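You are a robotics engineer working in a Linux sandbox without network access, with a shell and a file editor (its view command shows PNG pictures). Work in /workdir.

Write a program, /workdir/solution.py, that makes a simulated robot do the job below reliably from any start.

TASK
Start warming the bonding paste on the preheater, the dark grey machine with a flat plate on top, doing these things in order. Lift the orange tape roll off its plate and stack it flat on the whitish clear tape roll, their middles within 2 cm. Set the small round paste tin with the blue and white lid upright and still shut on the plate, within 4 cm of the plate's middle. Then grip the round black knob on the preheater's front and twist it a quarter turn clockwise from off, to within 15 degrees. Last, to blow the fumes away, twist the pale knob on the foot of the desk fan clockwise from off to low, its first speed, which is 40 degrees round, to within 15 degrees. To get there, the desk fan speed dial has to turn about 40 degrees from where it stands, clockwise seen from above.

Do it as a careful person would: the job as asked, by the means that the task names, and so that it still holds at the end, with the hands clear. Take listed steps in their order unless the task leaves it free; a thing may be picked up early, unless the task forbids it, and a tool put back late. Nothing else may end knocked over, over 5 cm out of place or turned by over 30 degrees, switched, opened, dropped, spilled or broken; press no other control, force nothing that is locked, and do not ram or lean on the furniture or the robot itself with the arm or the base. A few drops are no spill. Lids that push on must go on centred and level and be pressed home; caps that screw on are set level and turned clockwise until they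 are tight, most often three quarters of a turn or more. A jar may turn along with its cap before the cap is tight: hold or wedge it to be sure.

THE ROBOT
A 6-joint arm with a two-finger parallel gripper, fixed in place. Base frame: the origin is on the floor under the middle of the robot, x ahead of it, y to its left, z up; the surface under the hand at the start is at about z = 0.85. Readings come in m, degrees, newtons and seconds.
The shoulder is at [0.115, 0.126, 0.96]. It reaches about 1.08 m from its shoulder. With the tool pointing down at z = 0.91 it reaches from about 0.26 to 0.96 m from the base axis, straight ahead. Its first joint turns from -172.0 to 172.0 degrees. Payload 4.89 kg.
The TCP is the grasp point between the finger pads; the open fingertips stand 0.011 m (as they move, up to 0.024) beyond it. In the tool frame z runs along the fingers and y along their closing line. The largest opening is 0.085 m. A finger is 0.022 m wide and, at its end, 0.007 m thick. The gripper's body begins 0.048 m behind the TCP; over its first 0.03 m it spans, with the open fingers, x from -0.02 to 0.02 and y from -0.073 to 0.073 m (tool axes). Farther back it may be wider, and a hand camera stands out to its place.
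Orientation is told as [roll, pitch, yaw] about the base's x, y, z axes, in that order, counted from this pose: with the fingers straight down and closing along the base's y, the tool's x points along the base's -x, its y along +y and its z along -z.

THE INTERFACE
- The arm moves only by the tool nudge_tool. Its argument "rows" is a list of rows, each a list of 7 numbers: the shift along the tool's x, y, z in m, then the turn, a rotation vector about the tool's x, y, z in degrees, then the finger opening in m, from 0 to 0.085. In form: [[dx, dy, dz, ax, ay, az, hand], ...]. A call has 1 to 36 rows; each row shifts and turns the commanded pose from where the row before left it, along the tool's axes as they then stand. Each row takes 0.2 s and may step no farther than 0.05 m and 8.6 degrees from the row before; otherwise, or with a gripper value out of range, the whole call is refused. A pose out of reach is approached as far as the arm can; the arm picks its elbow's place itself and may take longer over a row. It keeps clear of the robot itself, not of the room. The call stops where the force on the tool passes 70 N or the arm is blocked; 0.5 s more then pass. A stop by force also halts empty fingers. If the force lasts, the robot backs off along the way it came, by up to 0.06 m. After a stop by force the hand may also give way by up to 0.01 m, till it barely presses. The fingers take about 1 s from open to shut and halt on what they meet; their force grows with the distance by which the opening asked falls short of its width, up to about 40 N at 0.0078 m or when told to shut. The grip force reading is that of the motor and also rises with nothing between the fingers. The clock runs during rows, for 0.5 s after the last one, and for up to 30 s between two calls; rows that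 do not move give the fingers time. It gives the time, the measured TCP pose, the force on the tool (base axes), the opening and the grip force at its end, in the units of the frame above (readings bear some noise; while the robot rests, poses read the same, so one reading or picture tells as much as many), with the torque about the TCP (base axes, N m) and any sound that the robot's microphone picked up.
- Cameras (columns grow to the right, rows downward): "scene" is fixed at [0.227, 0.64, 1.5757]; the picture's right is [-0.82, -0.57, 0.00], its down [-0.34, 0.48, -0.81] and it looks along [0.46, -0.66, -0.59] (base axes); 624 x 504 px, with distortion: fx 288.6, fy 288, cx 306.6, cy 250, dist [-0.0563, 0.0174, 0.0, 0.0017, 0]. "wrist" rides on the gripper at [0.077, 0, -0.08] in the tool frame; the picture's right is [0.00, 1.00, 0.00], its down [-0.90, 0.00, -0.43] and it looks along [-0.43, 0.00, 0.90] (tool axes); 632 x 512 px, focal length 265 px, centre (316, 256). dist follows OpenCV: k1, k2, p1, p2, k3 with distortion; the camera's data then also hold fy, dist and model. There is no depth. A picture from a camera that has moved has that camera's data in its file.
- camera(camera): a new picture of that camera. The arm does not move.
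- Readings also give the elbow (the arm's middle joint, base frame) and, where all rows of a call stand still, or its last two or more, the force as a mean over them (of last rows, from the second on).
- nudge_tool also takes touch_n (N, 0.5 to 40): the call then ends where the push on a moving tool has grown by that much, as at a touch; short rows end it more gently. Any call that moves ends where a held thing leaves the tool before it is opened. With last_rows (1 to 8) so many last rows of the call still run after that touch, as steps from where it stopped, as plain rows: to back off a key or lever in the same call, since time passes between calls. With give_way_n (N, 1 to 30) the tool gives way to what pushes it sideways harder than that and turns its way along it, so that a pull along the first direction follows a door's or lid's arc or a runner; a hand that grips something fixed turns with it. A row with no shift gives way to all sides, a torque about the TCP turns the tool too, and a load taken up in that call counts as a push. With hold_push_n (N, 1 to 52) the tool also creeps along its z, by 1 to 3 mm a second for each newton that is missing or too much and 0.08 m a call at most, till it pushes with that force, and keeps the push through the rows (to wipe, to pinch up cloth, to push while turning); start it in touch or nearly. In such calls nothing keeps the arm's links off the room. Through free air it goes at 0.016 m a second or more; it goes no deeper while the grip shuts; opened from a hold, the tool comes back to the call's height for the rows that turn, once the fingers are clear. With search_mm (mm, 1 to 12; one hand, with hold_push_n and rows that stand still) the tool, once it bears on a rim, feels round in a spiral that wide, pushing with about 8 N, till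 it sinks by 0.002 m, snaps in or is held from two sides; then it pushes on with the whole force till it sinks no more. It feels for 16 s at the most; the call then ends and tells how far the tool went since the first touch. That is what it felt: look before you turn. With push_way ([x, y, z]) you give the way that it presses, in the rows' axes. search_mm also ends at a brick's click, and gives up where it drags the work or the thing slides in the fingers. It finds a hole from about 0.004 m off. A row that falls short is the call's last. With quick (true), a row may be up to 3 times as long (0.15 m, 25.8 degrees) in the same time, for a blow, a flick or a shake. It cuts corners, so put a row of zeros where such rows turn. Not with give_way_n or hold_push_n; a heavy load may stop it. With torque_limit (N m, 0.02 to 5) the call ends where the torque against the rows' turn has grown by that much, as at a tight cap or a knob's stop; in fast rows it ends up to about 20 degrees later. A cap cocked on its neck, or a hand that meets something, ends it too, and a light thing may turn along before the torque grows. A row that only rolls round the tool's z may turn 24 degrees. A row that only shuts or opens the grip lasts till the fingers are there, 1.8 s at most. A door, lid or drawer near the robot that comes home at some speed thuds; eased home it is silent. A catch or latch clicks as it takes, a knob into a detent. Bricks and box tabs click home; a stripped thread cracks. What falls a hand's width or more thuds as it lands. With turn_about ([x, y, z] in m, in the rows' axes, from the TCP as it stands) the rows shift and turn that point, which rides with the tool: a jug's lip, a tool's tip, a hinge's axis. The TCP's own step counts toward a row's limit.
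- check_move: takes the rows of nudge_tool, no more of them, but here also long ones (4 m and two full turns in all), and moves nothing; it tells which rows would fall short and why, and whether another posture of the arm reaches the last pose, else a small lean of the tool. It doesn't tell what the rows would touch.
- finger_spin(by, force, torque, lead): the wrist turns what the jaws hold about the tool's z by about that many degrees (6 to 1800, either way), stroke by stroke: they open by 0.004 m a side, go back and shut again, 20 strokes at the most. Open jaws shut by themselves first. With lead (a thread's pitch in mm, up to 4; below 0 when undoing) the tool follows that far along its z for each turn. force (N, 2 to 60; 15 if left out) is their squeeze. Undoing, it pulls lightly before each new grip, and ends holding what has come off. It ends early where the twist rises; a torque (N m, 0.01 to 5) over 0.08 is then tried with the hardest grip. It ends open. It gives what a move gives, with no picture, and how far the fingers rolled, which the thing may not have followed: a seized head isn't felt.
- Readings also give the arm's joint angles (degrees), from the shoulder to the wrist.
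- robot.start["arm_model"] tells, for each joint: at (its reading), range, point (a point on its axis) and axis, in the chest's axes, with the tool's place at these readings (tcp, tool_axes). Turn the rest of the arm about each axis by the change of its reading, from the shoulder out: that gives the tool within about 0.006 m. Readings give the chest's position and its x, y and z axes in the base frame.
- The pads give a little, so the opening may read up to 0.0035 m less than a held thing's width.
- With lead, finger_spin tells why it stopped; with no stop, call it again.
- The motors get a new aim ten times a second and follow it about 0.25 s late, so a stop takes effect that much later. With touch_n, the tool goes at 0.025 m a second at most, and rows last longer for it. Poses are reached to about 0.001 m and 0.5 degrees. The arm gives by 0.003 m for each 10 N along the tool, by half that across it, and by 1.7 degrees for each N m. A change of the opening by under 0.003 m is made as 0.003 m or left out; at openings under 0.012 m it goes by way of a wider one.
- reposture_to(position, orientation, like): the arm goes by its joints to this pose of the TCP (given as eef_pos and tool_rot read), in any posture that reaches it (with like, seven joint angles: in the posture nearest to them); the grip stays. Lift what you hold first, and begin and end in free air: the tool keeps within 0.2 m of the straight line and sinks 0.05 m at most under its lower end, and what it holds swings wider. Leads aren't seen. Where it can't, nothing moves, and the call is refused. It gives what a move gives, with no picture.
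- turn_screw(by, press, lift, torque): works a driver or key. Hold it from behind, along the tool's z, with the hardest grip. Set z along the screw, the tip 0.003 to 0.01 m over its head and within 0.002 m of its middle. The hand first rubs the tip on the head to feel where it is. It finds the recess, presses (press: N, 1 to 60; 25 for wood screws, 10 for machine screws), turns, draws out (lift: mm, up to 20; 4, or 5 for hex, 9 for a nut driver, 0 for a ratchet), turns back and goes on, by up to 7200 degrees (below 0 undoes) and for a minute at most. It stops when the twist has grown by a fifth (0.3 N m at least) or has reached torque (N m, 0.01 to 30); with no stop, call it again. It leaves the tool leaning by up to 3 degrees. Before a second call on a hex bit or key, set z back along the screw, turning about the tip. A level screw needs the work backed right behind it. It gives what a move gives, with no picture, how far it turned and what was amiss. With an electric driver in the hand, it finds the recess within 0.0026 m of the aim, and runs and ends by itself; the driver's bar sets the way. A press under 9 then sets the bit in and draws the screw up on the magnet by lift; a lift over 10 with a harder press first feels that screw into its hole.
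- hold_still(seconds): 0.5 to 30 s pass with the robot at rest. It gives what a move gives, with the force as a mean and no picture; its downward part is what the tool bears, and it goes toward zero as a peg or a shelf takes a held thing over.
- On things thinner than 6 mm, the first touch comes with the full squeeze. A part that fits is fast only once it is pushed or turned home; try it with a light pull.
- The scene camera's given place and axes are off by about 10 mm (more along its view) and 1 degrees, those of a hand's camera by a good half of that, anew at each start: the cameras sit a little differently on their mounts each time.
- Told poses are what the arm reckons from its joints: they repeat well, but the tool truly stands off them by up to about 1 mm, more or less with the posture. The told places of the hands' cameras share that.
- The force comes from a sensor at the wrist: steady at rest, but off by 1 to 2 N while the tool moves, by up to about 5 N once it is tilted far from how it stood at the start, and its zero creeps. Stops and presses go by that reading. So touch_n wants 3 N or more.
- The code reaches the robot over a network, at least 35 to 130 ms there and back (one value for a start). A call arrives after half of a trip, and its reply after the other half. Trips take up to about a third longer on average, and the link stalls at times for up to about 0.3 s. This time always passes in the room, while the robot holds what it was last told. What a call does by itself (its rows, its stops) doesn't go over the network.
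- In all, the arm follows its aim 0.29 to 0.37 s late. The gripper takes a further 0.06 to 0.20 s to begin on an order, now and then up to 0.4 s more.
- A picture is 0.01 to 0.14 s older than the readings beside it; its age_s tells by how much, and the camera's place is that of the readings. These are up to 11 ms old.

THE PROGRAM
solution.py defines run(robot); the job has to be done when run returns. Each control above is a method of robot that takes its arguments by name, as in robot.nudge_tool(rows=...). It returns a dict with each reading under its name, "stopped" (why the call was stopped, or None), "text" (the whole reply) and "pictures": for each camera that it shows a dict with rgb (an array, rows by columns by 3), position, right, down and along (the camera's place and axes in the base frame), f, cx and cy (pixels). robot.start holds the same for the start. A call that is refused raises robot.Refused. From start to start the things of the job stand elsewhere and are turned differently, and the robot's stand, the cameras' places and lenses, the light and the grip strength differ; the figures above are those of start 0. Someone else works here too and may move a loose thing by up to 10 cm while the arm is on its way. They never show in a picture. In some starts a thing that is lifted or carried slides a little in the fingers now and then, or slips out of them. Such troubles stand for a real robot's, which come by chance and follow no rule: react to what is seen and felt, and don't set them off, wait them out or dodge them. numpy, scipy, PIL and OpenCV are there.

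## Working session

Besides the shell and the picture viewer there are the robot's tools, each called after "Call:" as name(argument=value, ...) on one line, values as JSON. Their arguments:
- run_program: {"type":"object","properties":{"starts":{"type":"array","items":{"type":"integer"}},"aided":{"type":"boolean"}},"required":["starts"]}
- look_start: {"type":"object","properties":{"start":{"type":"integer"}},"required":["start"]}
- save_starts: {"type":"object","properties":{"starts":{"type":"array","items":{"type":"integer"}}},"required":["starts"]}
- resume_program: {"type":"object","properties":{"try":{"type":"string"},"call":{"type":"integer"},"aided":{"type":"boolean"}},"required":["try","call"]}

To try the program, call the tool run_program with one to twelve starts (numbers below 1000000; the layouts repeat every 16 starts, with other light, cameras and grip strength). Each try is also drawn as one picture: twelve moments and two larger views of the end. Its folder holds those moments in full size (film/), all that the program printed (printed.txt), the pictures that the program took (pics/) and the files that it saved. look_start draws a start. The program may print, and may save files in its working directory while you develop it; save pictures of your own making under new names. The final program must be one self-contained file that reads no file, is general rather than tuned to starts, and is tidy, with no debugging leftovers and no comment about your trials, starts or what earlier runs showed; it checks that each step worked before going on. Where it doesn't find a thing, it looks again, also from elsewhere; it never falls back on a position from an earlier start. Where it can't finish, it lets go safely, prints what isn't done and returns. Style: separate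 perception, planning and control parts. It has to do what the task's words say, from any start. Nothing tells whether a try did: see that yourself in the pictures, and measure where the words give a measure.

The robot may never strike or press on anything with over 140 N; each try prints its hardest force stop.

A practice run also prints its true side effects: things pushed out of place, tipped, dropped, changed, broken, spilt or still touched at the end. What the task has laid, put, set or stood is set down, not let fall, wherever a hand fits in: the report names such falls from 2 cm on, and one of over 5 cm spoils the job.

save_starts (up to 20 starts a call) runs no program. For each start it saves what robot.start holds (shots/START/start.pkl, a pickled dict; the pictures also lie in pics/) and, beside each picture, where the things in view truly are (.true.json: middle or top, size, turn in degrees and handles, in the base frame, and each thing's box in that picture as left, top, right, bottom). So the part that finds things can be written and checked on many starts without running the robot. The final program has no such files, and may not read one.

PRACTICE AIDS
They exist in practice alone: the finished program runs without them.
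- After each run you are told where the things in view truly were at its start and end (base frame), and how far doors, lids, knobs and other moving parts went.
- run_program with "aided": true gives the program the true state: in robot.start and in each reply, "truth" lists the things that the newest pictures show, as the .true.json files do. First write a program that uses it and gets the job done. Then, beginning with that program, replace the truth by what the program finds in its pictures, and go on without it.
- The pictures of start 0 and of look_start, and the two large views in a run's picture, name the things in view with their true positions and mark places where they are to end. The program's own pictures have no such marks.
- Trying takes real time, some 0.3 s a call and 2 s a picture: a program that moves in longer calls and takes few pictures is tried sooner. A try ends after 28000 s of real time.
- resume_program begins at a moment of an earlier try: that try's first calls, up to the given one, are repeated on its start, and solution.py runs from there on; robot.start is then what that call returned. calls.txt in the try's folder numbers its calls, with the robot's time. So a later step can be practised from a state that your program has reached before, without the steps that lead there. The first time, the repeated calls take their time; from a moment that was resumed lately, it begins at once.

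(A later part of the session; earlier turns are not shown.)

View /tmp/m_wrist0.png

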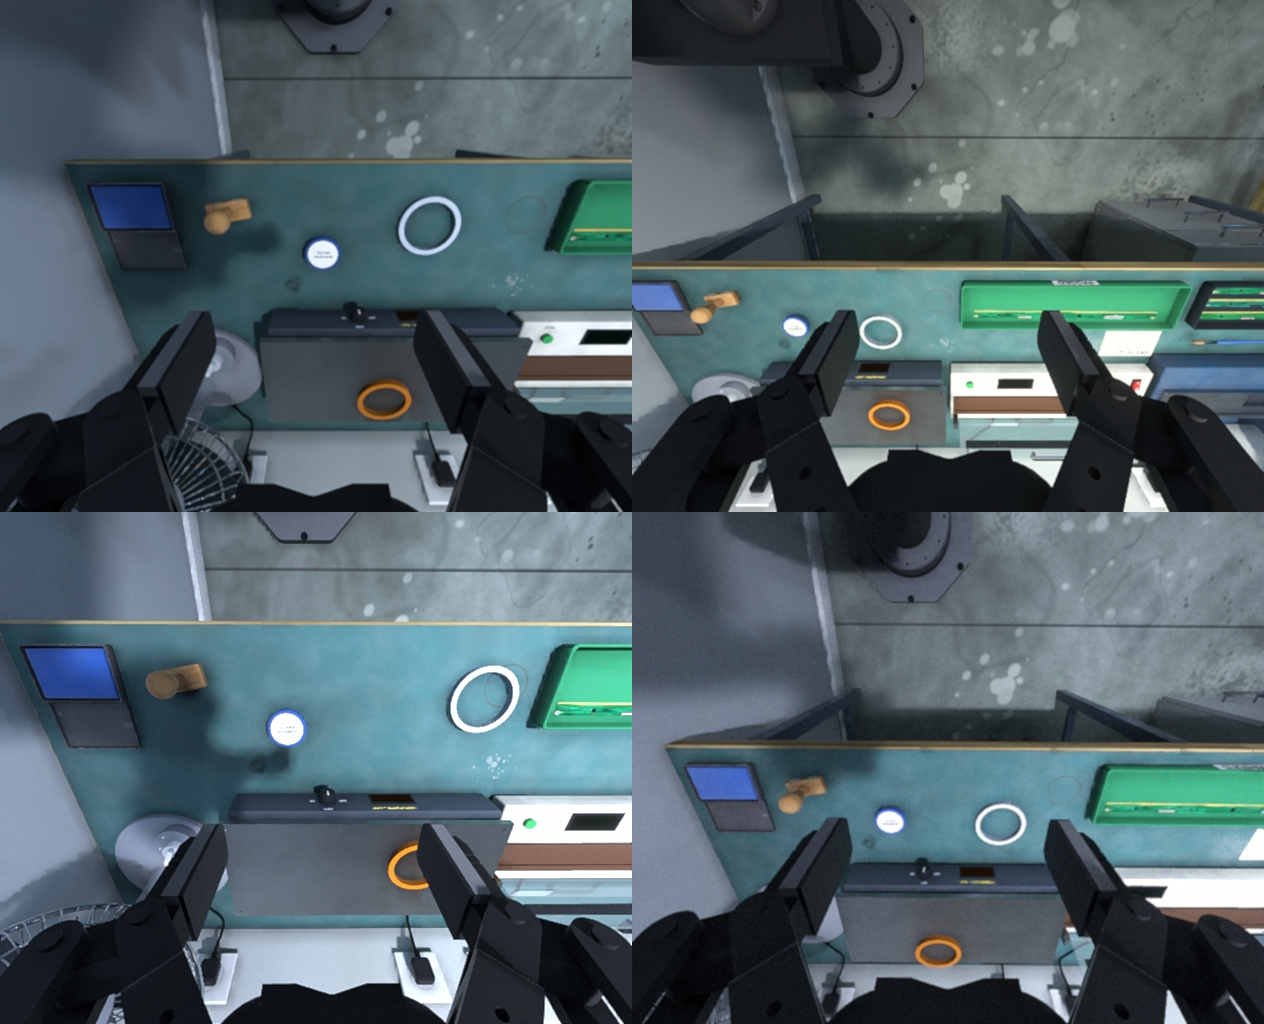

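View /tmp/m_scene0.png

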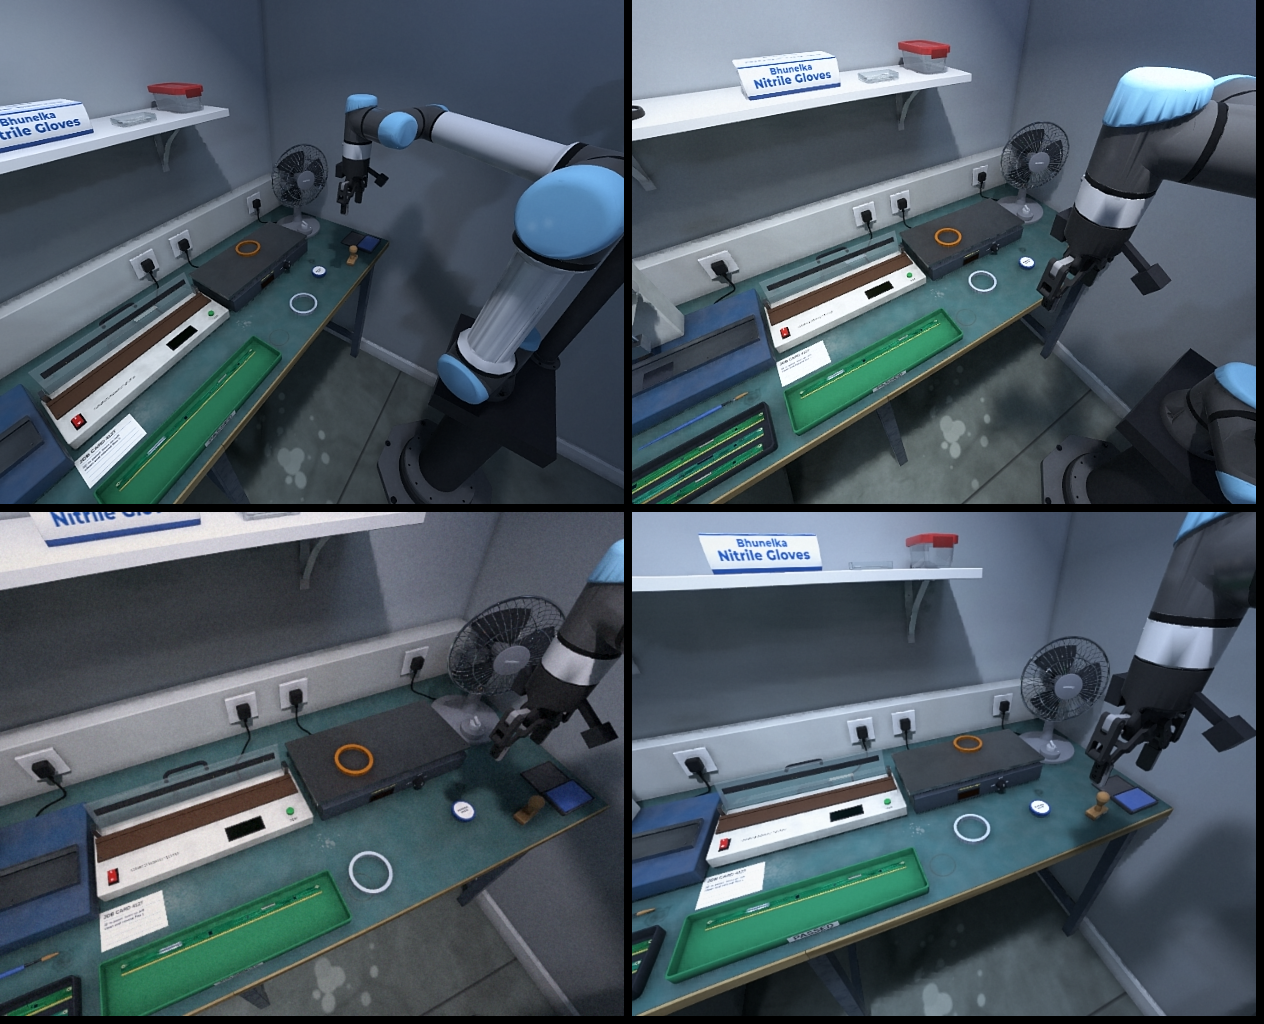

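```bash
cd /workdir; mkdir -p dev; cat > dev/base.py <<'E'
import numpy as np, pickle, json
from scipy.spatial.transform import Rotation as Rot
R0=np.diag([-1.,1.,-1.])
def rot_of(rpy): return Rot.from_euler('xyz',rpy,degrees=True).as_matrix()@R0
def rpy_of(R): return Rot.from_matrix(R@R0).as_euler('xyz',degrees=True)
def lean(elev,az=0.):
    return Rot.from_euler('yz',[-(90-elev),az],degrees=True).as_matrix()@R0
class Arm:
    def __init__(s,robot):
        s.r=robot; s.last=robot.start; s.hand=min(0.085,robot.start['opening'])
    @property
    def p(s): return np.array(s.last['eef_pos'],float)
    @property
    def R(s): return rot_of(s.last['tool_rot'])
    def rows(s,poses,hand,step=0.045,turn=8.):
        p,R=s.p,s.R; rows=[]
        for q,Q in poses:
            q=np.array(q,float); rv=Rot.from_matrix(R.T@Q).as_rotvec()
            n=max(1,int(np.ceil(max(np.linalg.norm(q-p)/step,np.degrees(np.linalg.norm(rv))/turn))))
            d=(q-p)/n; dR=Rot.from_rotvec(rv/n).as_matrix()
            for i in range(n):
                rows.append([*(R.T@d),*np.degrees(rv/n),hand]); R=R@dR
            p=q
        return [[float(v) for v in r] for r in rows]
    def go(s,q,Q=None,hand=None,step=0.045,turn=8.,**kw):
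        if hand is not None: s.hand=hand
        Q=s.R if Q is None else Q
        rows=s.rows([(q,Q)],s.hand,step,turn)
        for i in range(0,len(rows),36):
            s.last=s.r.nudge_tool(rows=rows[i:i+36],**kw)
            if s.last['stopped']: break
        print('go',np.round(q,4),np.round(rpy_of(Q),1),'->',s.last['eef_pos'],s.last['tool_rot'],'F',s.last['contact_force'],'T',s.last['torque'],'open',s.last['opening'],s.last['gripper_force'],s.last['joint angles'],s.last['stopped'])
        return s.last
def truth(rep):
    t=rep['truth']
    return t
E
cat dev/base.py > solution.py; cat >> solution.py <<'E'
def run(robot):
    a=Arm(robot)
    print(type(robot.start['truth']), robot.start['truth'])
    r=a.go([0.72,0.0,1.12],lean(90))
    print(r['text']); print(r.keys(), r['pictures'].keys())
    r=robot.camera(camera='wrist'); print(r['text']); print(r.keys(), r['pictures'].keys())
    a.go([0.66,0.0,0.98],lean(60))
    robot.camera(camera='wrist')
    a.go([0.72,0.0,0.92],lean(50))
    robot.camera(camera='wrist');robot.camera(camera='scene')
    a.go([0.70,-0.1,1.05],lean(50))
    robot.camera(camera='wrist')
    a.go([0.76,-0.21,0.98],lean(50,-25))
    robot.camera(camera='wrist')
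    a.go([0.82,-0.238,0.93],lean(45,-25))
    robot.camera(camera='wrist');robot.camera(camera='scene')
    print(robot.check_move(rows=[[0,0,-0.1,0,0,0,0.085],[0,0,0,0,0,170,0.085]]))
    a.go([0.70,-0.1,1.05],lean(50))
E
```

```text
(no output)
```

Call:
run_program(starts=[0], aided=true)

```text
start 0: the program ran to its end; ended at 11 s after 16 calls; force stops 0; side effects: none; picture: runs/002_start0/film.png
truly, at the start (base frame, m): heat tape roll middle [0.909, 0.047, 0.933], turned 168.0 degrees; clear tape roll middle [0.615, 0.102, 0.856], turned 87.0 degrees; preheater plate top [0.88, 0.055, 0.928], turned -90.0 degrees; preheater dial middle [0.761, 0.0, 0.884], turned to 0.0 degrees (shut 0.0, open 270.0); desk fan speed dial middle [0.861, -0.257, 0.897], turned to 0.0 degrees (shut 0.0, open 120.0); paste tin lid middle [0.657, -0.06, 0.865], turned -90.0 degrees; rubber stamp middle [0.59, -0.2, 0.889], turned -80.0 degrees; desk fan vanes middle [0.887, -0.269, 1.115], turned to -0.0 degrees (shut 0.0, open 180.0); ink pad middle [0.62, -0.34, 0.858], turned -90.0 degrees; preheater middle [0.877, 0.055, 0.889], turned -90.0 degrees
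truly, at the end (base frame, m): heat tape roll middle [0.909, 0.047, 0.933], turned 168.0 degrees; clear tape roll middle [0.615, 0.102, 0.856], turned 87.0 degrees; preheater plate top [0.88, 0.055, 0.928], turned -90.0 degrees; preheater dial middle [0.761, 0.0, 0.884], turned to 0.0 degrees (shut 0.0, open 270.0); desk fan speed dial middle [0.861, -0.257, 0.897], turned to 0.0 degrees (shut 0.0, open 120.0); paste tin lid middle [0.657, -0.06, 0.865], turned -90.0 degrees; rubber stamp middle [0.59, -0.2, 0.889], turned -80.0 degrees; desk fan vanes middle [0.887, -0.269, 1.115], turned to -0.0 degrees (shut 0.0, open 180.0); preheater middle [0.877, 0.055, 0.889], turned -90.0 degrees; desk fan middle [0.924, -0.287, 1.049], turned -115.0 degrees; ink pad middle [0.62, -0.34, 0.858], turned -90.0 degrees; desk fan cord middle [1.061, -0.253, 0.865]; desk fan plug middle [1.118, -0.22, 0.95], turned -90.0 degrees
truly, parts that move: preheater dial turns from 0 (shut) to 270 (open) degrees: 0 at the start, 0 to 0 on the way, 0 at the end; desk fan speed dial turns from 0 (shut) to 120 (open) degrees: 0 at the start, 0 to 0 on the way, 0 at the end; desk fan vanes turns from 0 (shut) to 180 (open) degrees: -0 at the start, -0 to -0 on the way, -0 at the end; test button slides from 0 (shut) to 3 (open) mm: -0 at the start, -0 to -0 on the way, -0 at the end
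 [-0.6, -0.1, -0.4] T [0.0, -0.1, 0.1] open 0.0853 0.2 [-27.6, 36.8, 0.0, 96.1, 177.6, 88.0, -1.9] None
{'stopped': None, 'text': 'every row is in reach', 'every row is in reach': '', 'truth': [{'name': 'heat tape roll', 'centre': [0.909, 0.047, 0.933], 'size': [0.092, 0.092, 0.01], 'yaw': 168.0, 'tilt': 0, 'foot_top_z': [0.928, 0.938]}, {'name': 'clear tape roll', 'centre': [0.615, 0.102, 0.856], 'size': [0.092, 0.092, 0.012], 'yaw': 87.0, 'tilt': 0, 'foot_top_z': [0.85, 0.862]}, {'name': 'preheater plate', 'top': [0.88, 0.055, 0.928], 'size': [0.43, 0.2], 'yaw': -90.0}, {'name': 'preheater dial', 'centre': [0.761, 0.0, 0.884], 'handles': [[0.758, 0.0, 0.884]], 'moves': 'turns', 'axis': [1.0, 0.0, 0.0], 'pivot': [0.769, 0.0, 0.884], 'now': 0.0, 'shut_open': [0.0, 270.0]}, {'name': 'desk fan speed dial', 'centre': [0.861, -0.257, 0.897], 'handles': [[0.861, -0.257, 0.896]], 'moves': 'turns', 'axis': [0.0, 0.0, -1.0], 'pivot': [0.861, -0.257, 0.886], 'now': 0.0, 'shut_open': [0.0, 120.0]}, {'name': 'desk fan', 'centre': [0.924, -0.287, 1.049], 'size': [0.268, 0.22, 0.399], 'yaw': -115.0, 'tilt': 0, 'foot_top_z': [0.85, 1.249], 'handles': [[0.92, -0.285, 0.987]]}, {'name': 'desk fan vanes', 'centre': [0.887, -0.269, 1.115], 'moves': 'turns', 'axis': [0.91, -0.42, 0.0], 'pivot': [0.911, -0.281, 1.115], 'now': -0.0, 'shut_open': [0.0, 180.0]}, {'name': 'rubber stamp', 'centre': [0.59, -0.2, 0.889], 'size': [0.062, 0.032, 0.078], 'yaw': -80.0, 'tilt': 0, 'foot_top_z': [0.85, 0.928], 'handles': [[0.59, -0.2, 0.911]]}, {'name': 'paste tin lid', 'centre': [0.657, -0.06, 0.865], 'size': [0.056, 0.056, 0.009], 'yaw': -90.0, 'tilt': 0, 'foot_top_z': [0.86, 0.869]}, {'name': 'desk fan cord', 'centre': [1.061, -0.253, 0.865], 'corners': [[1.107, -0.22, 0.898], [1.104, -0.218, 0.869],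 [0.997, -0.321, 0.865], [0.997, -0.321, 0.865]], 'top_z': 0.92}, {'name': 'ink pad', 'centre': [0.62, -0.34, 0.858], 'size': [0.11, 0.144, 0.016], 'yaw': -90.0, 'tilt': 0, 'foot_top_z': [0.85, 0.866]}, {'name': 'desk fan plug', 'centre': [1.118, -0.22, 0.95], 'size': [0.036, 0.04, 0.043], 'yaw': -90.0, 'tilt': 90, 'foot_top_z': [0.93, 0.97]}, {'name': 'preheater', 'centre': [0.877, 0.055, 0.889], 'size': [0.43, 0.216, 0.078], 'yaw': -90.0, 'tilt': 0, 'foot_top_z': [0.85, 0.928]}], 'pictures': {}}
go [ 0.7  -0.1   1.05] [  0. -40.   0.] -> [0.6999, -0.1002, 1.0483] [-0.3, -40.4, -0.1] F [-0.1, -1.1, -0.4] T [0.1, -0.04, 0.2] open 0.0853 0.1 [-27.3, 8.5, 0.0, 113.6, 159.3, 73.1, -21.3] None
```

```bash
cd /workdir; ls runs/002_start0 runs/002_start0/pics; cat runs/002_start0/calls.txt | cut -c1-200; cut -c1-400 runs/002_start0/printed.txt; cat runs/002_start0/pics/*wrist.json | head -c 1500
```

```text
runs/002_start0:
calls.txt
film
film.png
pics
printed.txt
solution.py

runs/002_start0/pics:
000_scene.json
000_scene.png
000_wrist.json
000_wrist.png
002_wrist.json
002_wrist.png
004_wrist.json
004_wrist.png
006_wrist.json
006_wrist.png
007_scene.json
007_scene.png
009_wrist.json
009_wrist.png
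011_wrist.json
011_wrist.png
013_wrist.json
013_wrist.png
014_scene.json
014_scene.png
1 1.8 s nudge_tool
2 2.0 s camera
3 3.5 s nudge_tool
4 3.6 s camera
5 4.6 s nudge_tool
6 4.7 s camera
7 4.8 s camera
8 6.4 s nudge_tool
9 6.5 s camera
10 8.1 s nudge_tool
11 8.2 s camera
12 9.3 s nudge_tool
13 9.3 s camera
14 9.4 s camera
15 9.5 s check_move
16 11.1 s nudge_tool
<class 'list'> [{'name': 'heat tape roll', 'centre': [0.909, 0.047, 0.933], 'size': [0.092, 0.092, 0.01], 'yaw': 168.0, 'tilt': 0, 'foot_top_z': [0.928, 0.938]}, {'name': 'clear tape roll', 'centre': [0.615, 0.102, 0.856], 'size': [0.092, 0.092, 0.012], 'yaw': 87.0, 'tilt': 0, 'foot_top_z': [0.85, 0.862]}, {'name': 'preheater plate', 'top': [0.88, 0.055, 0.928], 'size': [0.43, 0.2], 'yaw': -90.0},
go [0.72 0.   1.12] [0. 0. 0.] -> [0.7203, -0.0001, 1.1197] [-0.1, 0.2, 0.1] F [0.2, 0.4, -0.2] T [-0.08, 0.03, 0.0] open 0.0853 0.1 [-11.7, 21.5, 0.0, 67.6, 88.9, 90.2, -11.7] None
clock: 1.8
eef_pos: [0.7203, -0.0001, 1.1197]
tool_rot: [-0.1, 0.2, 0.1]
contact_force: [0.2, 0.4, -0.2]
torque: [-0.08, 0.03, 0.0]
opening: 0.0853
gripper_force: 0.1
joint angles: [-11.7, 21.5, 0.0, 67.6, 88.9, 90.2, -11.7]
elbow: [0.2139, -0.025, 1.3548]
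joints allow a turn about the tool's z of: [180.0, -160.0]
chest position: [0.0001, 0.0, 0.96]
chest axes: [[1.0, 0.0001, 0.0001], [-0.0001, 1.0, 0.0], [-0.0001, 0.0, 1.0]]
dict_keys(['stopped', 'text', 'clock', 'eef_pos', 'tool_rot', 'contact_force', 'torque', 'opening', 'gripper_force', 'joint angles', 'elbow', "joints allow a turn about the tool's z of", 'chest position', 'chest axes', 'truth', 'pictures']) dict_keys([])
taken
dict_keys(['stopped', 'text', 'taken', 'truth', 'pictures']) dict_keys(['wrist'])
go [0.66 0.   0.98] [  0. -30.   0.] -> [0.6604, 0.0006, 0.9799] [0.1, -30.1, 0.1] F [-0.1, -0.2, -0.2] T [0.01, -0.03, 0.09] open 0.0853 0.0 [-16.3, 8.4, 0.0, 119.3, 156.8, 81.8, -14.2] None
go [0.72 0.   0.92] [  0. -40.   0.] -> [0.7199, -0.0004, 0.9205] [-0.2, -39.9, -0.2] F [-0.6, -0.5, -0.1] T [0.04, -0.09, 0.14] open 0.0853 0.2 [-15.3, 23.0, 0.0, 118.8, 180.7, 80.6, -11.7] None
go [ 0.7  -0.1   1.05] [  0. -40.   0.] -> [0.6994, -0.101, 1.0498] [-0.1, -40.2, 0.3] F [0.2, -0.8, -1.4] T [0.04, -0.11, 0.15] open 0.0853 0.1 [-27.6, 8.3, 0.0, 113.3, 158.4, 72.5, -22.0] None
go [ 0.76 -0.21  0.98] [  0. -40. -25.] -> [0.7599, -0.2104, 0.9784] [0.1, -40.0, -25.3] F [-0.4, 0.3, -0.5] T [-0.04, -0.09, 0.05] open 0.0853 0.0 [-27.9, 25.0, 0.0, 103.8, 168.7, 88.2, -2.0] None
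go [ 0.82  -0.238  0.93 ] [  0. -45. -25.] -> [0.8198, -0.2367, 0.9319] [0.1, -44.7, -24.9] F [-0.6, -0.1, -0.4] T [0.0, -0.1, 0.1] open 0.0853 0.2 [-27.6, 36.8, 0.0, 96.1, 177.6, 88.0, -1.9] None
{'stopped': None, 'text': 'every row is in reach', 'every row is in reach': '', 'truth': [{'name': 'heat tape roll', 'centre': [0.909, 0.047, 0.933], 'size': [0.092, 0.092, 0.01], 'yaw': 168.0, 'tilt': 0, 'foot_top_z': [0.928, 0.938]}, {'name': 'clear tape roll', 'centre': [0.615, 0.102, 0.856], 'size': [0.092, 0.092, 0.012], 'yaw': 87.0, 'tilt': 0, 'foot_top_z': [0.85, 0.862]}, {'name': 'preheate
go [ 0.7  -0.1   1.05] [  0. -40.   0.] -> [0.6999, -0.1002, 1.0483] [-0.3, -40.4, -0.1] F [-0.1, -1.1, -0.4] T [0.1, -0.04, 0.2] open 0.0853 0.1 [-27.3, 8.5, 0.0, 113.6, 159.3, 73.1, -21.3] None
{"position": [0.4792, -0.0716, 1.2472], "right": [-0.0018, 1.0, -0.0022], "down": [0.9039, 0.0026, 0.4278], "along": [0.4278, -0.0012, -0.9039], "f": 265.4, "cx": 316.0, "cy": 256.0, "age_s": 0.027}{"position": [0.6443, -0.0002, 1.1999], "right": [-0.0017, 1.0, -0.0023], "down": [0.9042, 0.0025, 0.4271], "along": [0.4271, -0.0013, -0.9042], "f": 265.4, "cx": 316.0, "cy": 256.0, "age_s": 0.029}{"position": [0.5546, 0.0002, 1.0108], "right": [-0.002, 1.0, 0.0003], "down": [0.5666, 0.0008, 0.824], "along": [0.824, 0.0018, -0.5666], "f": 265.4, "cx": 316.0, "cy": 256.0, "age_s": 0.023}{"position": [0.6103, -0.0003, 0.9324], "right": [0.0051, 1.0, -0.0043], "down": [0.4185, 0.0017, 0.9082], "along": [0.9082, -0.0065, -0.4185], "f": 265.4, "cx": 316.0, "cy": 256.0, "age_s": 0.05}{"position": [0.5896, -0.1018, 1.0616], "right": [-0.0042, 1.0, -0.0023], "down": [0.4147, 0.0039, 0.91], "along": [0.91, 0.0029, -0.4147], "f": 265.4, "cx": 316.0, "cy": 256.0, "age_s": 0.027}{"position": [0.6613, -0.1636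, 0.991], "right": [0.4265, 0.9045, 0.0], "down": [0.3772, -0.1778, 0.9089], "along": [0.8221, -0.3876, -0.417], "f": 265.4, "cx": 316.0, "cy": 256.0, "age_s": 0.043}{"position": [0.7199, -0.1905, 0.9342], "right": [0.4196, 0.9078, -0.0011], "down": [0.3092, -0.1417, 0.9403], "along": [0.8534, -0.3949, -0.3401], "f": 265.4, "cx": 316.0, "cy": 256.0, "age_s": 0.037}
```

View /workdir/runs/002_start0/film.png

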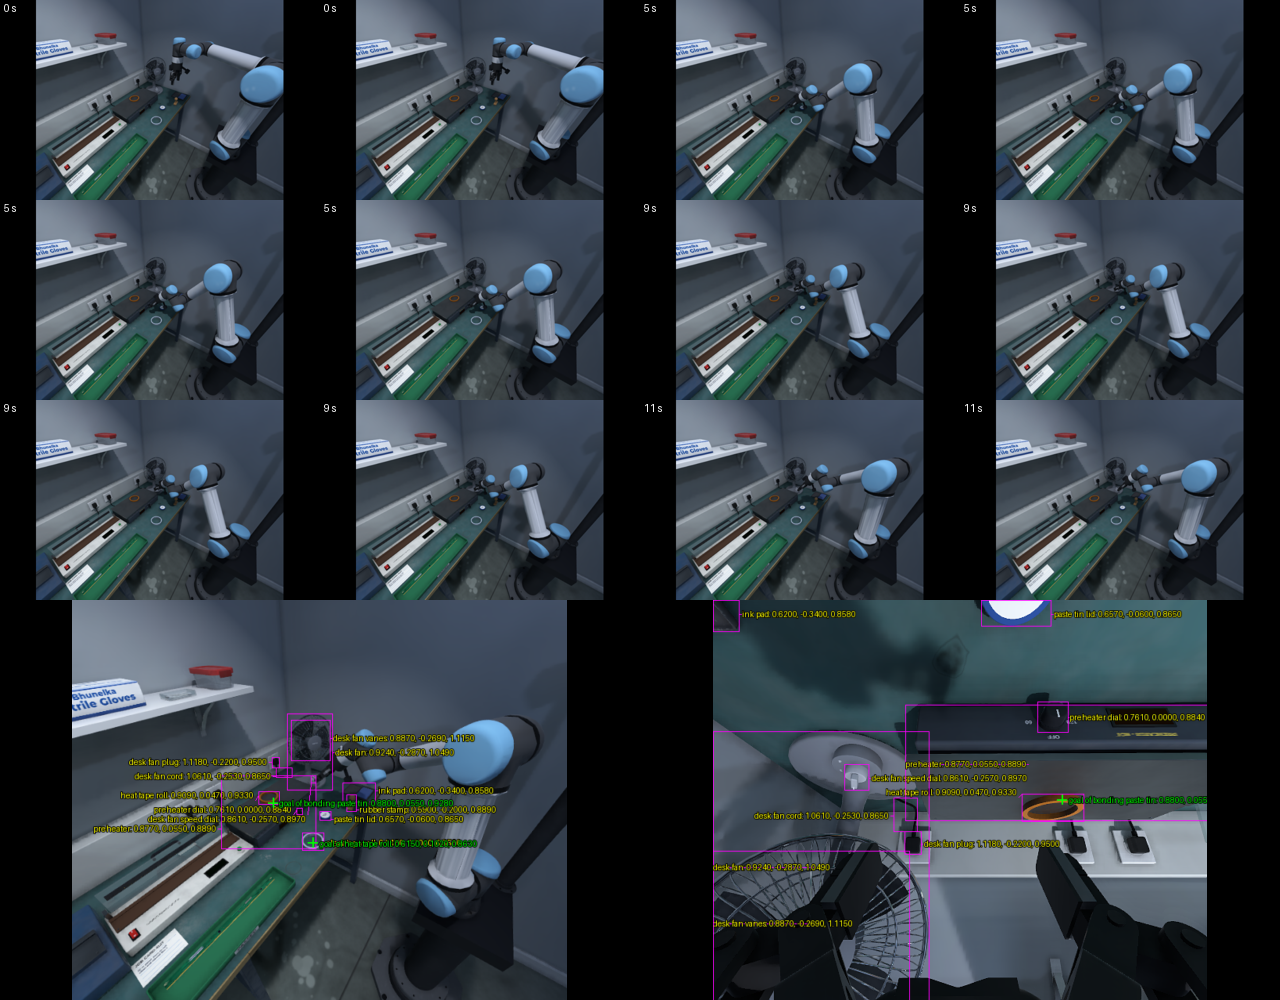

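```bash
cd /workdir; cat > dev/mont.py <<'E'
import sys
from PIL import Image
# usage: mont.py out cols scale [crop=l,t,r,b] [rot] files...
out,cols,scale=sys.argv[1],int(sys.argv[2]),float(sys.argv[3]); rest=sys.argv[4:]
crop=None; rot=False; ims=[]
for f in rest:
    if f.startswith('crop='): crop=None if f=='crop=' else tuple(map(int,f[5:].split(','))); continue
    if f=='rot': rot=True; continue
    if f=='norot': rot=False; continue
    im=Image.open(f).convert('RGB')
    if crop: im=im.crop(crop)
    if rot: im=im.rotate(180)
    ims.append(im.resize((int(im.width*scale),int(im.height*scale)),Image.BICUBIC))
w=max(i.width for i in ims);h=max(i.height for i in ims)
W=Image.new('RGB',(w*cols,h*((len(ims)+cols-1)//cols)))
for i,im in enumerate(ims): W.paste(im,((i%cols)*w,(i//cols)*h))
W.save(out)
E
cd runs/002_start0/pics; python3 /workdir/dev/mont.py /tmp/a.png 2 1 rot 002_wrist.png 006_wrist.png 011_wrist.png 013_wrist.png
```

```text
(no output)
```

View /tmp/a.png

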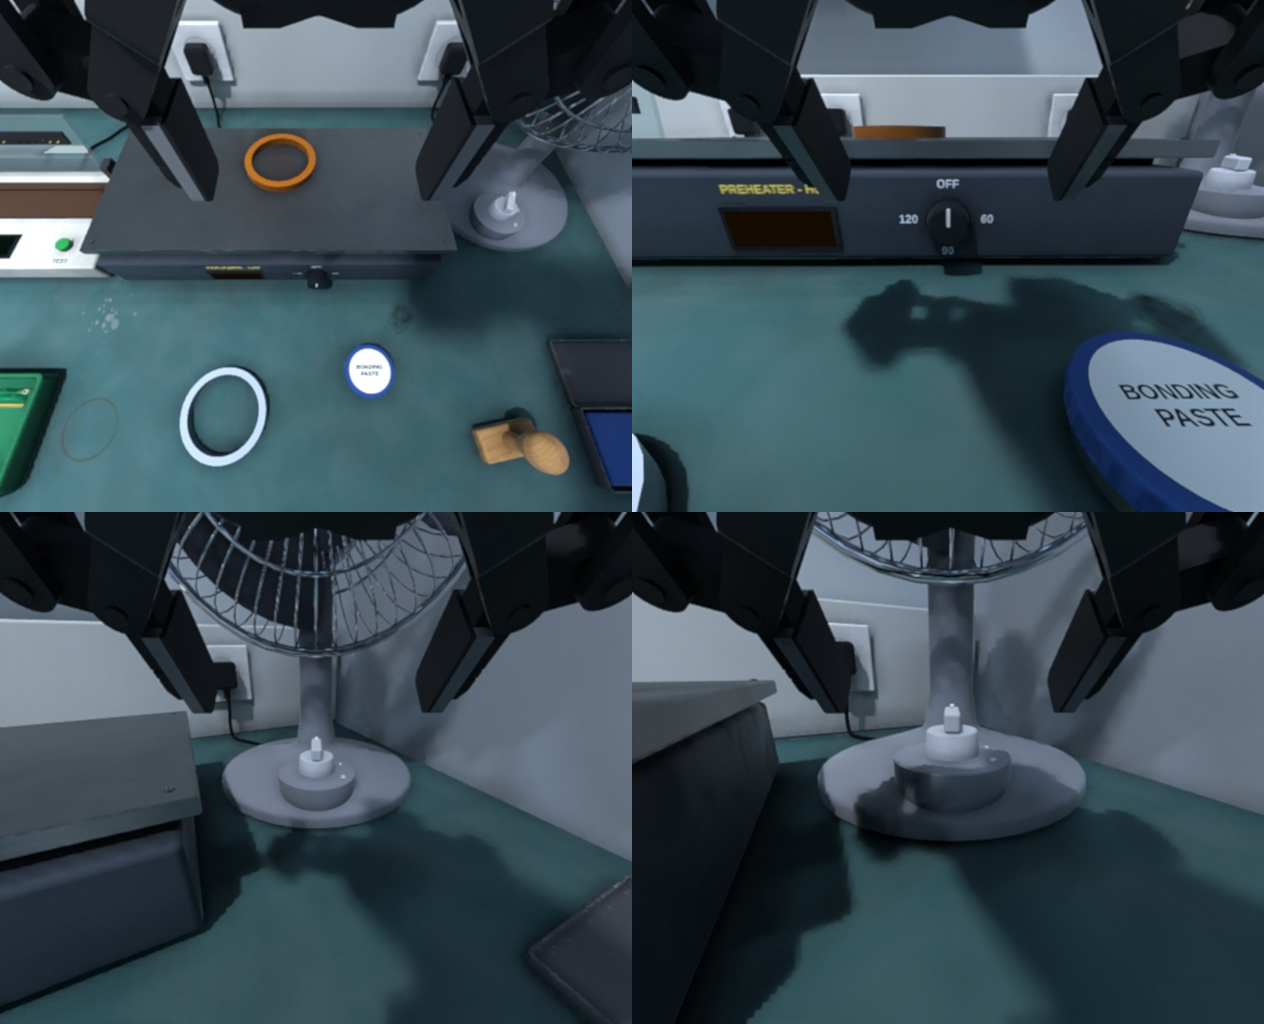

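```bash
cd /workdir; cat > dev/geo.py <<'E'
import numpy as np, json, cv2
def cam(path):
    c=json.load(open(path)); 
    for k in ('position','right','down','along'): c[k]=np.array(c[k],float)
    return c
def ray(c,u,v):
    K=np.array([[c['f'],0,c['cx']],[0,c.get('fy',c['f']),c['cy']],[0,0,1.]])
    x,y=cv2.undistortPoints(np.array([[[u,v]]],float),K,np.array(c.get('dist',[0]*5),float))[0,0]
    return c['right']*x+c['down']*y+c['along']
def onz(c,u,v,z):
    d=ray(c,u,v); return c['position']+d*(z-c['position'][2])/d[2]
def tri(obs):
    A=np.zeros((3,3));b=np.zeros(3)
    for c,u,v,off in obs:
        d=ray(c,u,v);d/=np.linalg.norm(d);M=np.eye(3)-np.outer(d,d);A+=M;b+=M@(c['position']-np.array(off))
    return np.linalg.solve(A,b)
E
python3 - <<'E'
import sys; sys.path.insert(0,'/workdir/dev')
from geo import *
c=cam('shots/0/pics/000_wrist.json')
print('table corner',onz(c,67,161,.85),onz(c,135,335,.85), 'front edge',onz(c,400,160,.85))
print('floor/wall', onz(c,205,50,0.08),onz(c,217,140,0.08))
c=cam('runs/002_start0/pics/011_wrist.json')
print('wall',onz(c,631-630,511-(860-512),.85),onz(c,631-450,511-(775-512),.85),onz(c,631-340,511-(725-512),.85))
S=[cam(f'shots/{i}/pics/000_scene.json') for i in range(4)]
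print('shelf corner',tri([(S[0],229,109,(0,0,0)),(S[1],971-632,73,(0,.05,0)),(S[3],982-632,569-512,(0,.1,0))]))
print('fan hub',tri([(S[0],305,179,(0,0,0)),(S[1],1039-632,159,(0,.05,0)),(S[2],511,663-512,(0,.05,0)),(S[3],1069-632,688-512,(0,.1,0))]))
E
python3 dev/mont.py /tmp/a.png 3 3.5 crop=255,140,375,280 rot runs/002_start0/pics/013_wrist.png crop=255,210,375,350 runs/002_start0/pics/013_wrist.png crop=255,220,375,360 runs/002_start0/pics/006_wrist.png norot crop=430,170,550,310 shots/1/pics/000_scene.png crop=500,130,620,270 shots/3/pics/000_scene.png crop=290,130,410,270 runs/002_start0/pics/014_scene.png
```

```text
table corner [ 0.51908597 -0.4256413   0.85      ] [ 0.83695309 -0.42132234  0.85      ] front edge [0.51679752 0.04627059 0.85      ]
floor/wall [ 0.22115402 -0.46990683  0.08      ] [ 0.51496182 -0.47352095  0.08      ]
wall [ 0.69651993 -0.43176877  0.85      ] [ 0.84969799 -0.43085735  0.85      ] [ 1.09571886 -0.42217029  0.85      ]
shelf corner [ 0.98444617 -0.01551008  1.40588147]
fan hub [ 0.8498976  -0.25592652  1.1192339 ]
```

View /tmp/a.png

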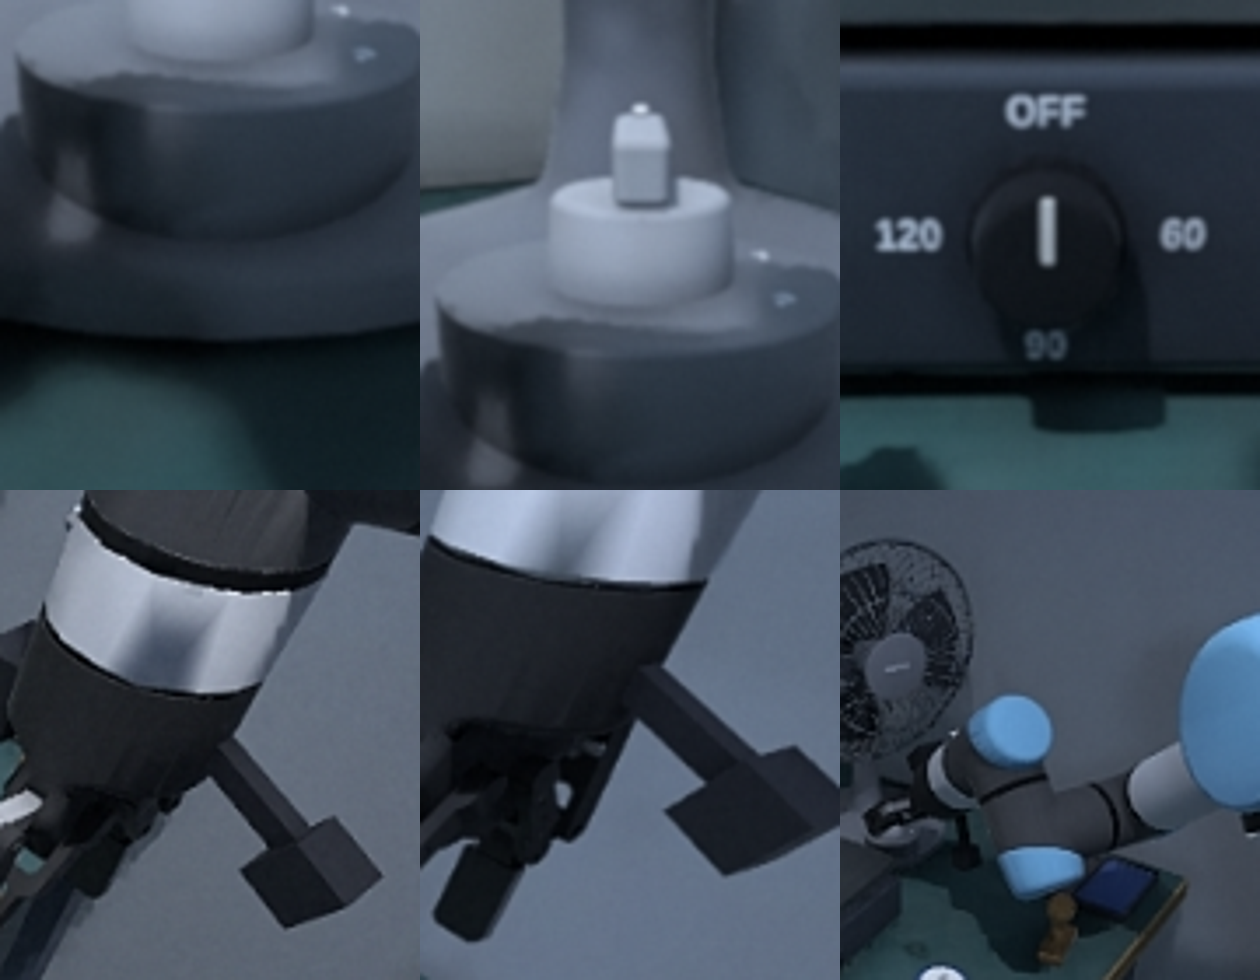

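```bash
cd /workdir; cat > dev/base.py <<'E'
import numpy as np, pickle, json
from scipy.spatial.transform import Rotation as Rot
R0=np.diag([-1.,1.,-1.])
UP=np.array([0,0,1.])
def rot_of(rpy): return Rot.from_euler('xyz',rpy,degrees=True).as_matrix()@R0
def rpy_of(R): return Rot.from_matrix(R@R0).as_euler('xyz',degrees=True)
def about(ax,deg): return Rot.from_rotvec(np.array(ax,float)*np.radians(deg)).as_matrix()
def lean(elev,az=0.):
    return Rot.from_euler('yz',[-(90-elev),az],degrees=True).as_matrix()@R0
def tip(w):
    f=lambda w: np.sqrt(0.05715**2-(w/2-0.005)**2)
    return 0.011+f(w)-f(0.085)
class Arm:
    def __init__(s,robot):
        s.r=robot; s.last=robot.start; s.hand=min(0.085,robot.start['opening']); s.truth={}; s.note(robot.start)
    def note(s,rep):
        for t in rep.get('truth',[]): s.truth[t['name']]=t
    def cam(s,c='wrist'):
        r=s.r.camera(camera=c); s.note(r); return r
    @property
    def p(s): return np.array(s.last['eef_pos'],float)
    @property
    def R(s): return rot_of(s.last['tool_rot'])
    def rows(s,poses,hand,step=0.045,turn=8.):
        p,R=s.p,s.R; rows=[]
        for q,Q in poses:
            q=np.array(q,float); rv=Rot.from_matrix(R.T@Q).as_rotvec()
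            n=max(1,int(np.ceil(max(np.linalg.norm(q-p)/step,np.degrees(np.linalg.norm(rv))/turn))))
            d=(q-p)/n; dR=Rot.from_rotvec(rv/n).as_matrix()
            for i in range(n):
                rows.append([*(R.T@d),*np.degrees(rv/n),hand]); R=R@dR
            p=q
        return [[float(v) for v in r] for r in rows]
    def show(s,tag):
        l=s.last
        extra=[x for x in l['text'].split('\n') if x.split(':')[0] not in ('clock','eef_pos','tool_rot','contact_force','torque','opening','gripper_force','joint angles','elbow','chest position','chest axes',"joints allow a turn about the tool's z of")]
        print(tag,'->',l['eef_pos'],l['tool_rot'],'F',l['contact_force'],'T',l['torque'],'o',l['opening'],l['gripper_force'],l['stopped'] or '',extra or '')
    def path(s,poses,hand=None,step=0.045,turn=8.,**kw):
        if hand is not None: s.hand=hand
        rows=s.rows(poses,s.hand,step,turn)
        for i in range(0,len(rows),36):
            s.last=s.r.nudge_tool(rows=rows[i:i+36],**kw)
            if s.last['stopped']: break
        s.show('go %s %s'%(np.round(poses[-1][0],4),np.round(rpy_of(poses[-1][1]),1)))
        return s.last
    def go(s,q,Q=None,hand=None,**kw):
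        return s.path([(q,s.R if Q is None else Q)],hand,**kw)
    def grip(s,w,n=1,**kw):
        s.hand=w; s.last=s.r.nudge_tool(rows=[[0,0,0,0,0,0,w]]*n,**kw); s.show('grip %s'%w)
E
cat dev/base.py > solution.py; cat >> solution.py <<'E'
def arc(p,R,c,ax,deg,n):
    return [(c+about(ax,deg*k/n)@(p-c),about(ax,deg*k/n)@R) for k in range(1,n+1)]
def run(robot):
    a=Arm(robot); D=lean(90)
    a.go([0.72,0.0,1.12],D); a.grip(.085); a.grip(.085); a.cam()
    T=a.truth
    o=np.array(T['heat tape roll']['centre']); c=np.array(T['clear tape roll']['centre']); off=np.array([0,0.042,0])
    g=o+off
    a.go([g[0],g[1],1.0],D,0.035); a.cam()
    a.go([g[0],g[1],0.965],D)
    a.go([g[0],g[1],0.94],D,step=0.003,touch_n=4)
    a.grip(0.035)
    a.go(a.p+UP*0.003,D); a.grip(0.0); a.cam()
    a.go(a.p+UP*0.03,D); a.cam()
    g=c+off
    a.go([g[0],g[1],0.985],D); a.cam()
    a.go([g[0],g[1],0.90],D); a.cam()
    a.go([g[0],g[1],0.875],D,step=0.003,touch_n=4)
    a.grip(0.03); a.go(a.p+UP*0.1,D,); a.grip(0.085); a.cam()
    print(T['heat tape roll'],T['clear tape roll'])
    t=np.array((T.get('paste tin lid') or T['bonding paste tin'])['centre'])
    a.go([t[0],t[1],0.96],D); a.cam()
    a.go([t[0],t[1],0.874],D); a.grip(0.0); a.cam()
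    a.go([t[0],t[1],0.975],D); a.cam()
    m=np.array(T['preheater plate']['top'])
    a.go([m[0],m[1],0.975],D); a.go([m[0],m[1],0.94],D,step=0.003,touch_n=4)
    a.grip(0.085); a.go(a.p+UP*0.06,D); a.cam()
    print(T.get('paste tin lid'),T.get('bonding paste tin'))
    k=np.array(T['preheater dial']['pivot']); ax=np.array([1.,0,0])
    a.go(k+[-0.07,0,0.12],lean(60)); a.go(k+[-0.05,0,0.04],lean(55)); a.cam()
    R=lean(70); corner=k-0.003*ax-0.006*UP; p=corner-tip(0.024)*R[:,2]+0.011*R[:,0]
    p,R=arc(p,R,k,ax,-45,1)[0]
    a.go(p-0.03*R[:,2]-0.01*ax,R,0.045); a.go(p,R,step=0.01); a.cam(); a.grip(0.0); a.cam(); a.cam('scene')
    P=arc(a.p,a.R,k,ax,90,18)
    for i in range(6):
        a.path(P[3*i:3*i+3]); a.cam(); print(T['preheater dial']['now'])
    a.cam('scene')
    a.grip(0.045); a.go(a.p-0.03*a.R[:,2]-0.01*ax)
    a.go(k+[-0.05,0,0.04],lean(55),0.085); a.cam(); print(T['preheater dial']['now'])
    d=np.array(T['desk fan speed dial']['pivot'])
    a.go(k+[-0.07,0,0.15],lean(55)); 
    R=lean(55,12); fw=np.array([np.cos(np.radians(12)),np.sin(np.radians(12)),0])
    p=d+0.002*UP-0.001*fw-tip(0.03)*R[:,2]-0.011*R[:,0]
    a.go(d+[-0.12,0.01,0.15],lean(55,-5)); a.cam()
    a.go(p-0.05*fw+0.03*UP,R,0.055); a.cam(); a.go(p,R,step=0.01); a.cam(); a.grip(0.0); a.cam(); a.cam('scene')
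    P=arc(a.p,a.R,d,-UP,40,8)
    for i in range(4):
        a.path(P[2*i:2*i+2]); a.cam(); print(T['desk fan speed dial']['now'])
    a.cam('scene')
    a.grip(0.055); a.go(a.p-0.05*a.R[:,2]); a.cam(); print(T['desk fan speed dial']['now'])
    a.go(d+[-0.15,0.03,0.15],lean(55,-15),0.085); a.cam();a.cam('scene')
E
```

```text
(no output)
```

Call:
run_program(starts=[0], aided=true)

```text
start 0: the program ran to its end; ended at 76 s after 86 calls; force stops 0; side effects: none; picture: runs/003_start0/film.png
truly, at the start (base frame, m): heat tape roll middle [0.909, 0.047, 0.933], turned 168.0 degrees; clear tape roll middle [0.615, 0.102, 0.856], turned 87.0 degrees; preheater plate top [0.88, 0.055, 0.928], turned -90.0 degrees; preheater dial middle [0.761, 0.0, 0.884], turned to 0.0 degrees (shut 0.0, open 270.0); desk fan speed dial middle [0.861, -0.257, 0.897], turned to 0.0 degrees (shut 0.0, open 120.0); paste tin lid middle [0.657, -0.06, 0.865], turned -90.0 degrees; rubber stamp middle [0.59, -0.2, 0.889], turned -80.0 degrees; desk fan vanes middle [0.887, -0.269, 1.115], turned to -0.0 degrees (shut 0.0, open 180.0); ink pad middle [0.62, -0.34, 0.858], turned -90.0 degrees; preheater middle [0.877, 0.055, 0.889], turned -90.0 degrees
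truly, at the end (base frame, m): heat tape roll middle [0.617, 0.103, 0.867], turned 170.0 degrees; clear tape roll middle [0.615, 0.102, 0.856], turned 87.0 degrees; preheater plate top [0.88, 0.055, 0.928], turned -90.0 degrees; preheater dial middle [0.761, 0.0, 0.884], turned to 90.2 degrees (shut 0.0, open 270.0); desk fan speed dial middle [0.861, -0.258, 0.897], turned to 38.9 degrees (shut 0.0, open 120.0); desk fan vanes middle [0.887, -0.27, 1.115], turned to -0.2 degrees (shut 0.0, open 180.0); rubber stamp middle [0.59, -0.2, 0.889], turned -80.0 degrees; desk fan middle [0.925, -0.287, 1.049], turned -115.0 degrees; ink pad middle [0.62, -0.34, 0.858], turned -90.0 degrees; paste tin lid middle [0.881, 0.055, 0.943], turned -90.0 degrees; preheater middle [0.877, 0.055, 0.889], turned -90.0 degrees; desk fan cord middle [1.061, -0.253, 0.865]; desk fan plug middle [1.118, -0.22, 0.95], turned -90.0 degrees
truly, parts that move: preheater dial turns from 0 (shut) to 270 (open) degrees: 0 at the start, 0 to 90.2 on the way, 90.2 at the end; desk fan speed dial turns from 0 (shut) to 120 (open) degrees: 0 at the start, 0 to 38.9 on the way, 38.9 at the end; desk fan vanes turns from 0 (shut) to 180 (open) degrees: -0 at the start, -0.2 to -0 on the way, -0.2 at the end; test button slides from 0 (shut) to 3 (open) mm: -0 at the start, -0 to -0 on the way, -0 at the end
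.04, 0.06] o 0.026 40.3  
75.2
go [ 0.747  -0.0092  0.8928] [ 46.6 -13.9 -14.4] -> [0.7472, -0.009, 0.8933] [46.6, -13.8, -14.2] F [-2.5, 2.8, 3.6] T [0.15, -0.15, 0.09] o 0.026 39.9  
90.2
grip 0.045 -> [0.7472, -0.009, 0.8933] [46.7, -13.8, -14.2] F [-0.3, -0.4, -1.7] T [0.11, -0.1, 0.07] o 0.0452 0.0  ['mean force: [0.07, -0.21, -1.66]']
go [ 0.7271 -0.029   0.9133] [ 46.7 -13.8 -14.2] -> [0.7271, -0.0299, 0.9115] [46.7, -13.9, -14.3] F [0.9, -0.3, -2.2] T [0.15, 0.01, 0.16] o 0.0452 0.0  
go [0.719 0.    0.924] [  0. -35.   0.] -> [0.7191, 0.0, 0.9236] [-0.2, -34.9, 0.2] F [-0.1, -0.5, -1.1] T [0.03, -0.1, 0.09] o 0.0853 0.0  
90.2
go [0.699 0.    1.034] [  0. -35.   0.] -> [0.6986, 0.0002, 1.0336] [-0.2, -34.8, 0.1] F [-0.2, -0.2, -1.1] T [0.02, -0.12, 0.08] o 0.0853 0.1  
go [ 0.741 -0.247  1.036] [  0. -35.  -5.] -> [0.7418, -0.2471, 1.0364] [0.1, -34.9, -5.1] F [0.2, -0.4, -0.7] T [0.02, -0.04, 0.1] o 0.0853 0.1  
go [ 0.8064 -0.2686  0.9441] [  0. -35.  12.] -> [0.8071, -0.2677, 0.9437] [0.3, -35.3, 11.9] F [0.2, -0.8, -0.9] T [0.06, -0.07, 0.14] o 0.0552 0.0  
go [ 0.8553 -0.2582  0.9141] [  0. -35.  12.] -> [0.8534, -0.2581, 0.9157] [-0.7, -36.0, 12.2] F [-7.9, 0.3, 1.8] T [-0.07, -0.87, 0.0] o 0.0552 0.1  
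grip 0.0 -> [0.8534, -0.2604, 0.9169] [-1.7, -36.3, 12.6] F [-6.8, -5.2, 2.5] T [-0.28, -0.97, -0.08] o 0.0312 40.1  ['mean force: [-7.56, -2.1, 1.98]']
go [ 0.8529 -0.259   0.9169] [ -1.7 -36.3   2.6] -> [0.853, -0.2588, 0.9154] [-1.2, -35.7, 2.4] F [-6.8, -3.3, 0.4] T [-0.2, -0.78, 0.03] o 0.0308 40.0  
9.6
go [ 0.8527 -0.2576  0.9169] [ -1.7 -36.3  -7.4] -> [0.8524, -0.2567, 0.9133] [-1.2, -35.4, -7.6] F [-6.1, -2.7, -4.7] T [-0.08, -0.3, 0.01] o 0.0308 40.3  
19.5
go [ 0.8527 -0.2561  0.9169] [ -1.7 -36.3 -17.4] -> [0.8533, -0.2558, 0.9144] [-1.2, -35.4, -17.7] F [-5.7, -1.9, -7.8] T [0.4, -0.01, 0.07] o 0.0308 40.3  
29.4
go [ 0.853  -0.2547  0.9169] [ -1.7 -36.3 -27.4] -> [0.855, -0.2539, 0.9185] [-1.7, -36.9, -27.2] F [-0.4, -0.3, -8.0] T [0.28, -0.01, 0.06] o 0.0308 39.8  
38.9
grip 0.055 -> [0.8544, -0.2552, 0.9195] [-1.7, -37.0, -27.2] F [-0.1, -0.1, -0.1] T [0.01, -0.03, 0.07] o 0.0556 0.1  ['mean force: [-0.51, 0.29, -0.71]']
go [ 0.8283 -0.2401  0.9594] [ -1.7 -37.  -27.2] -> [0.8279, -0.2395, 0.9612] [-2.3, -37.0, -26.9] F [0.5, 0.4, -0.1] T [-0.03, 0.03, 0.01] o 0.0556 0.0  
38.9
go [ 0.711 -0.227  1.036] [  0. -35. -15.] -> [0.7108, -0.2264, 1.0361] [0.0, -35.3, -15.1] F [-0.2, -0.4, -0.6] T [0.03, -0.08, 0.11] o 0.0853 0.1
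```

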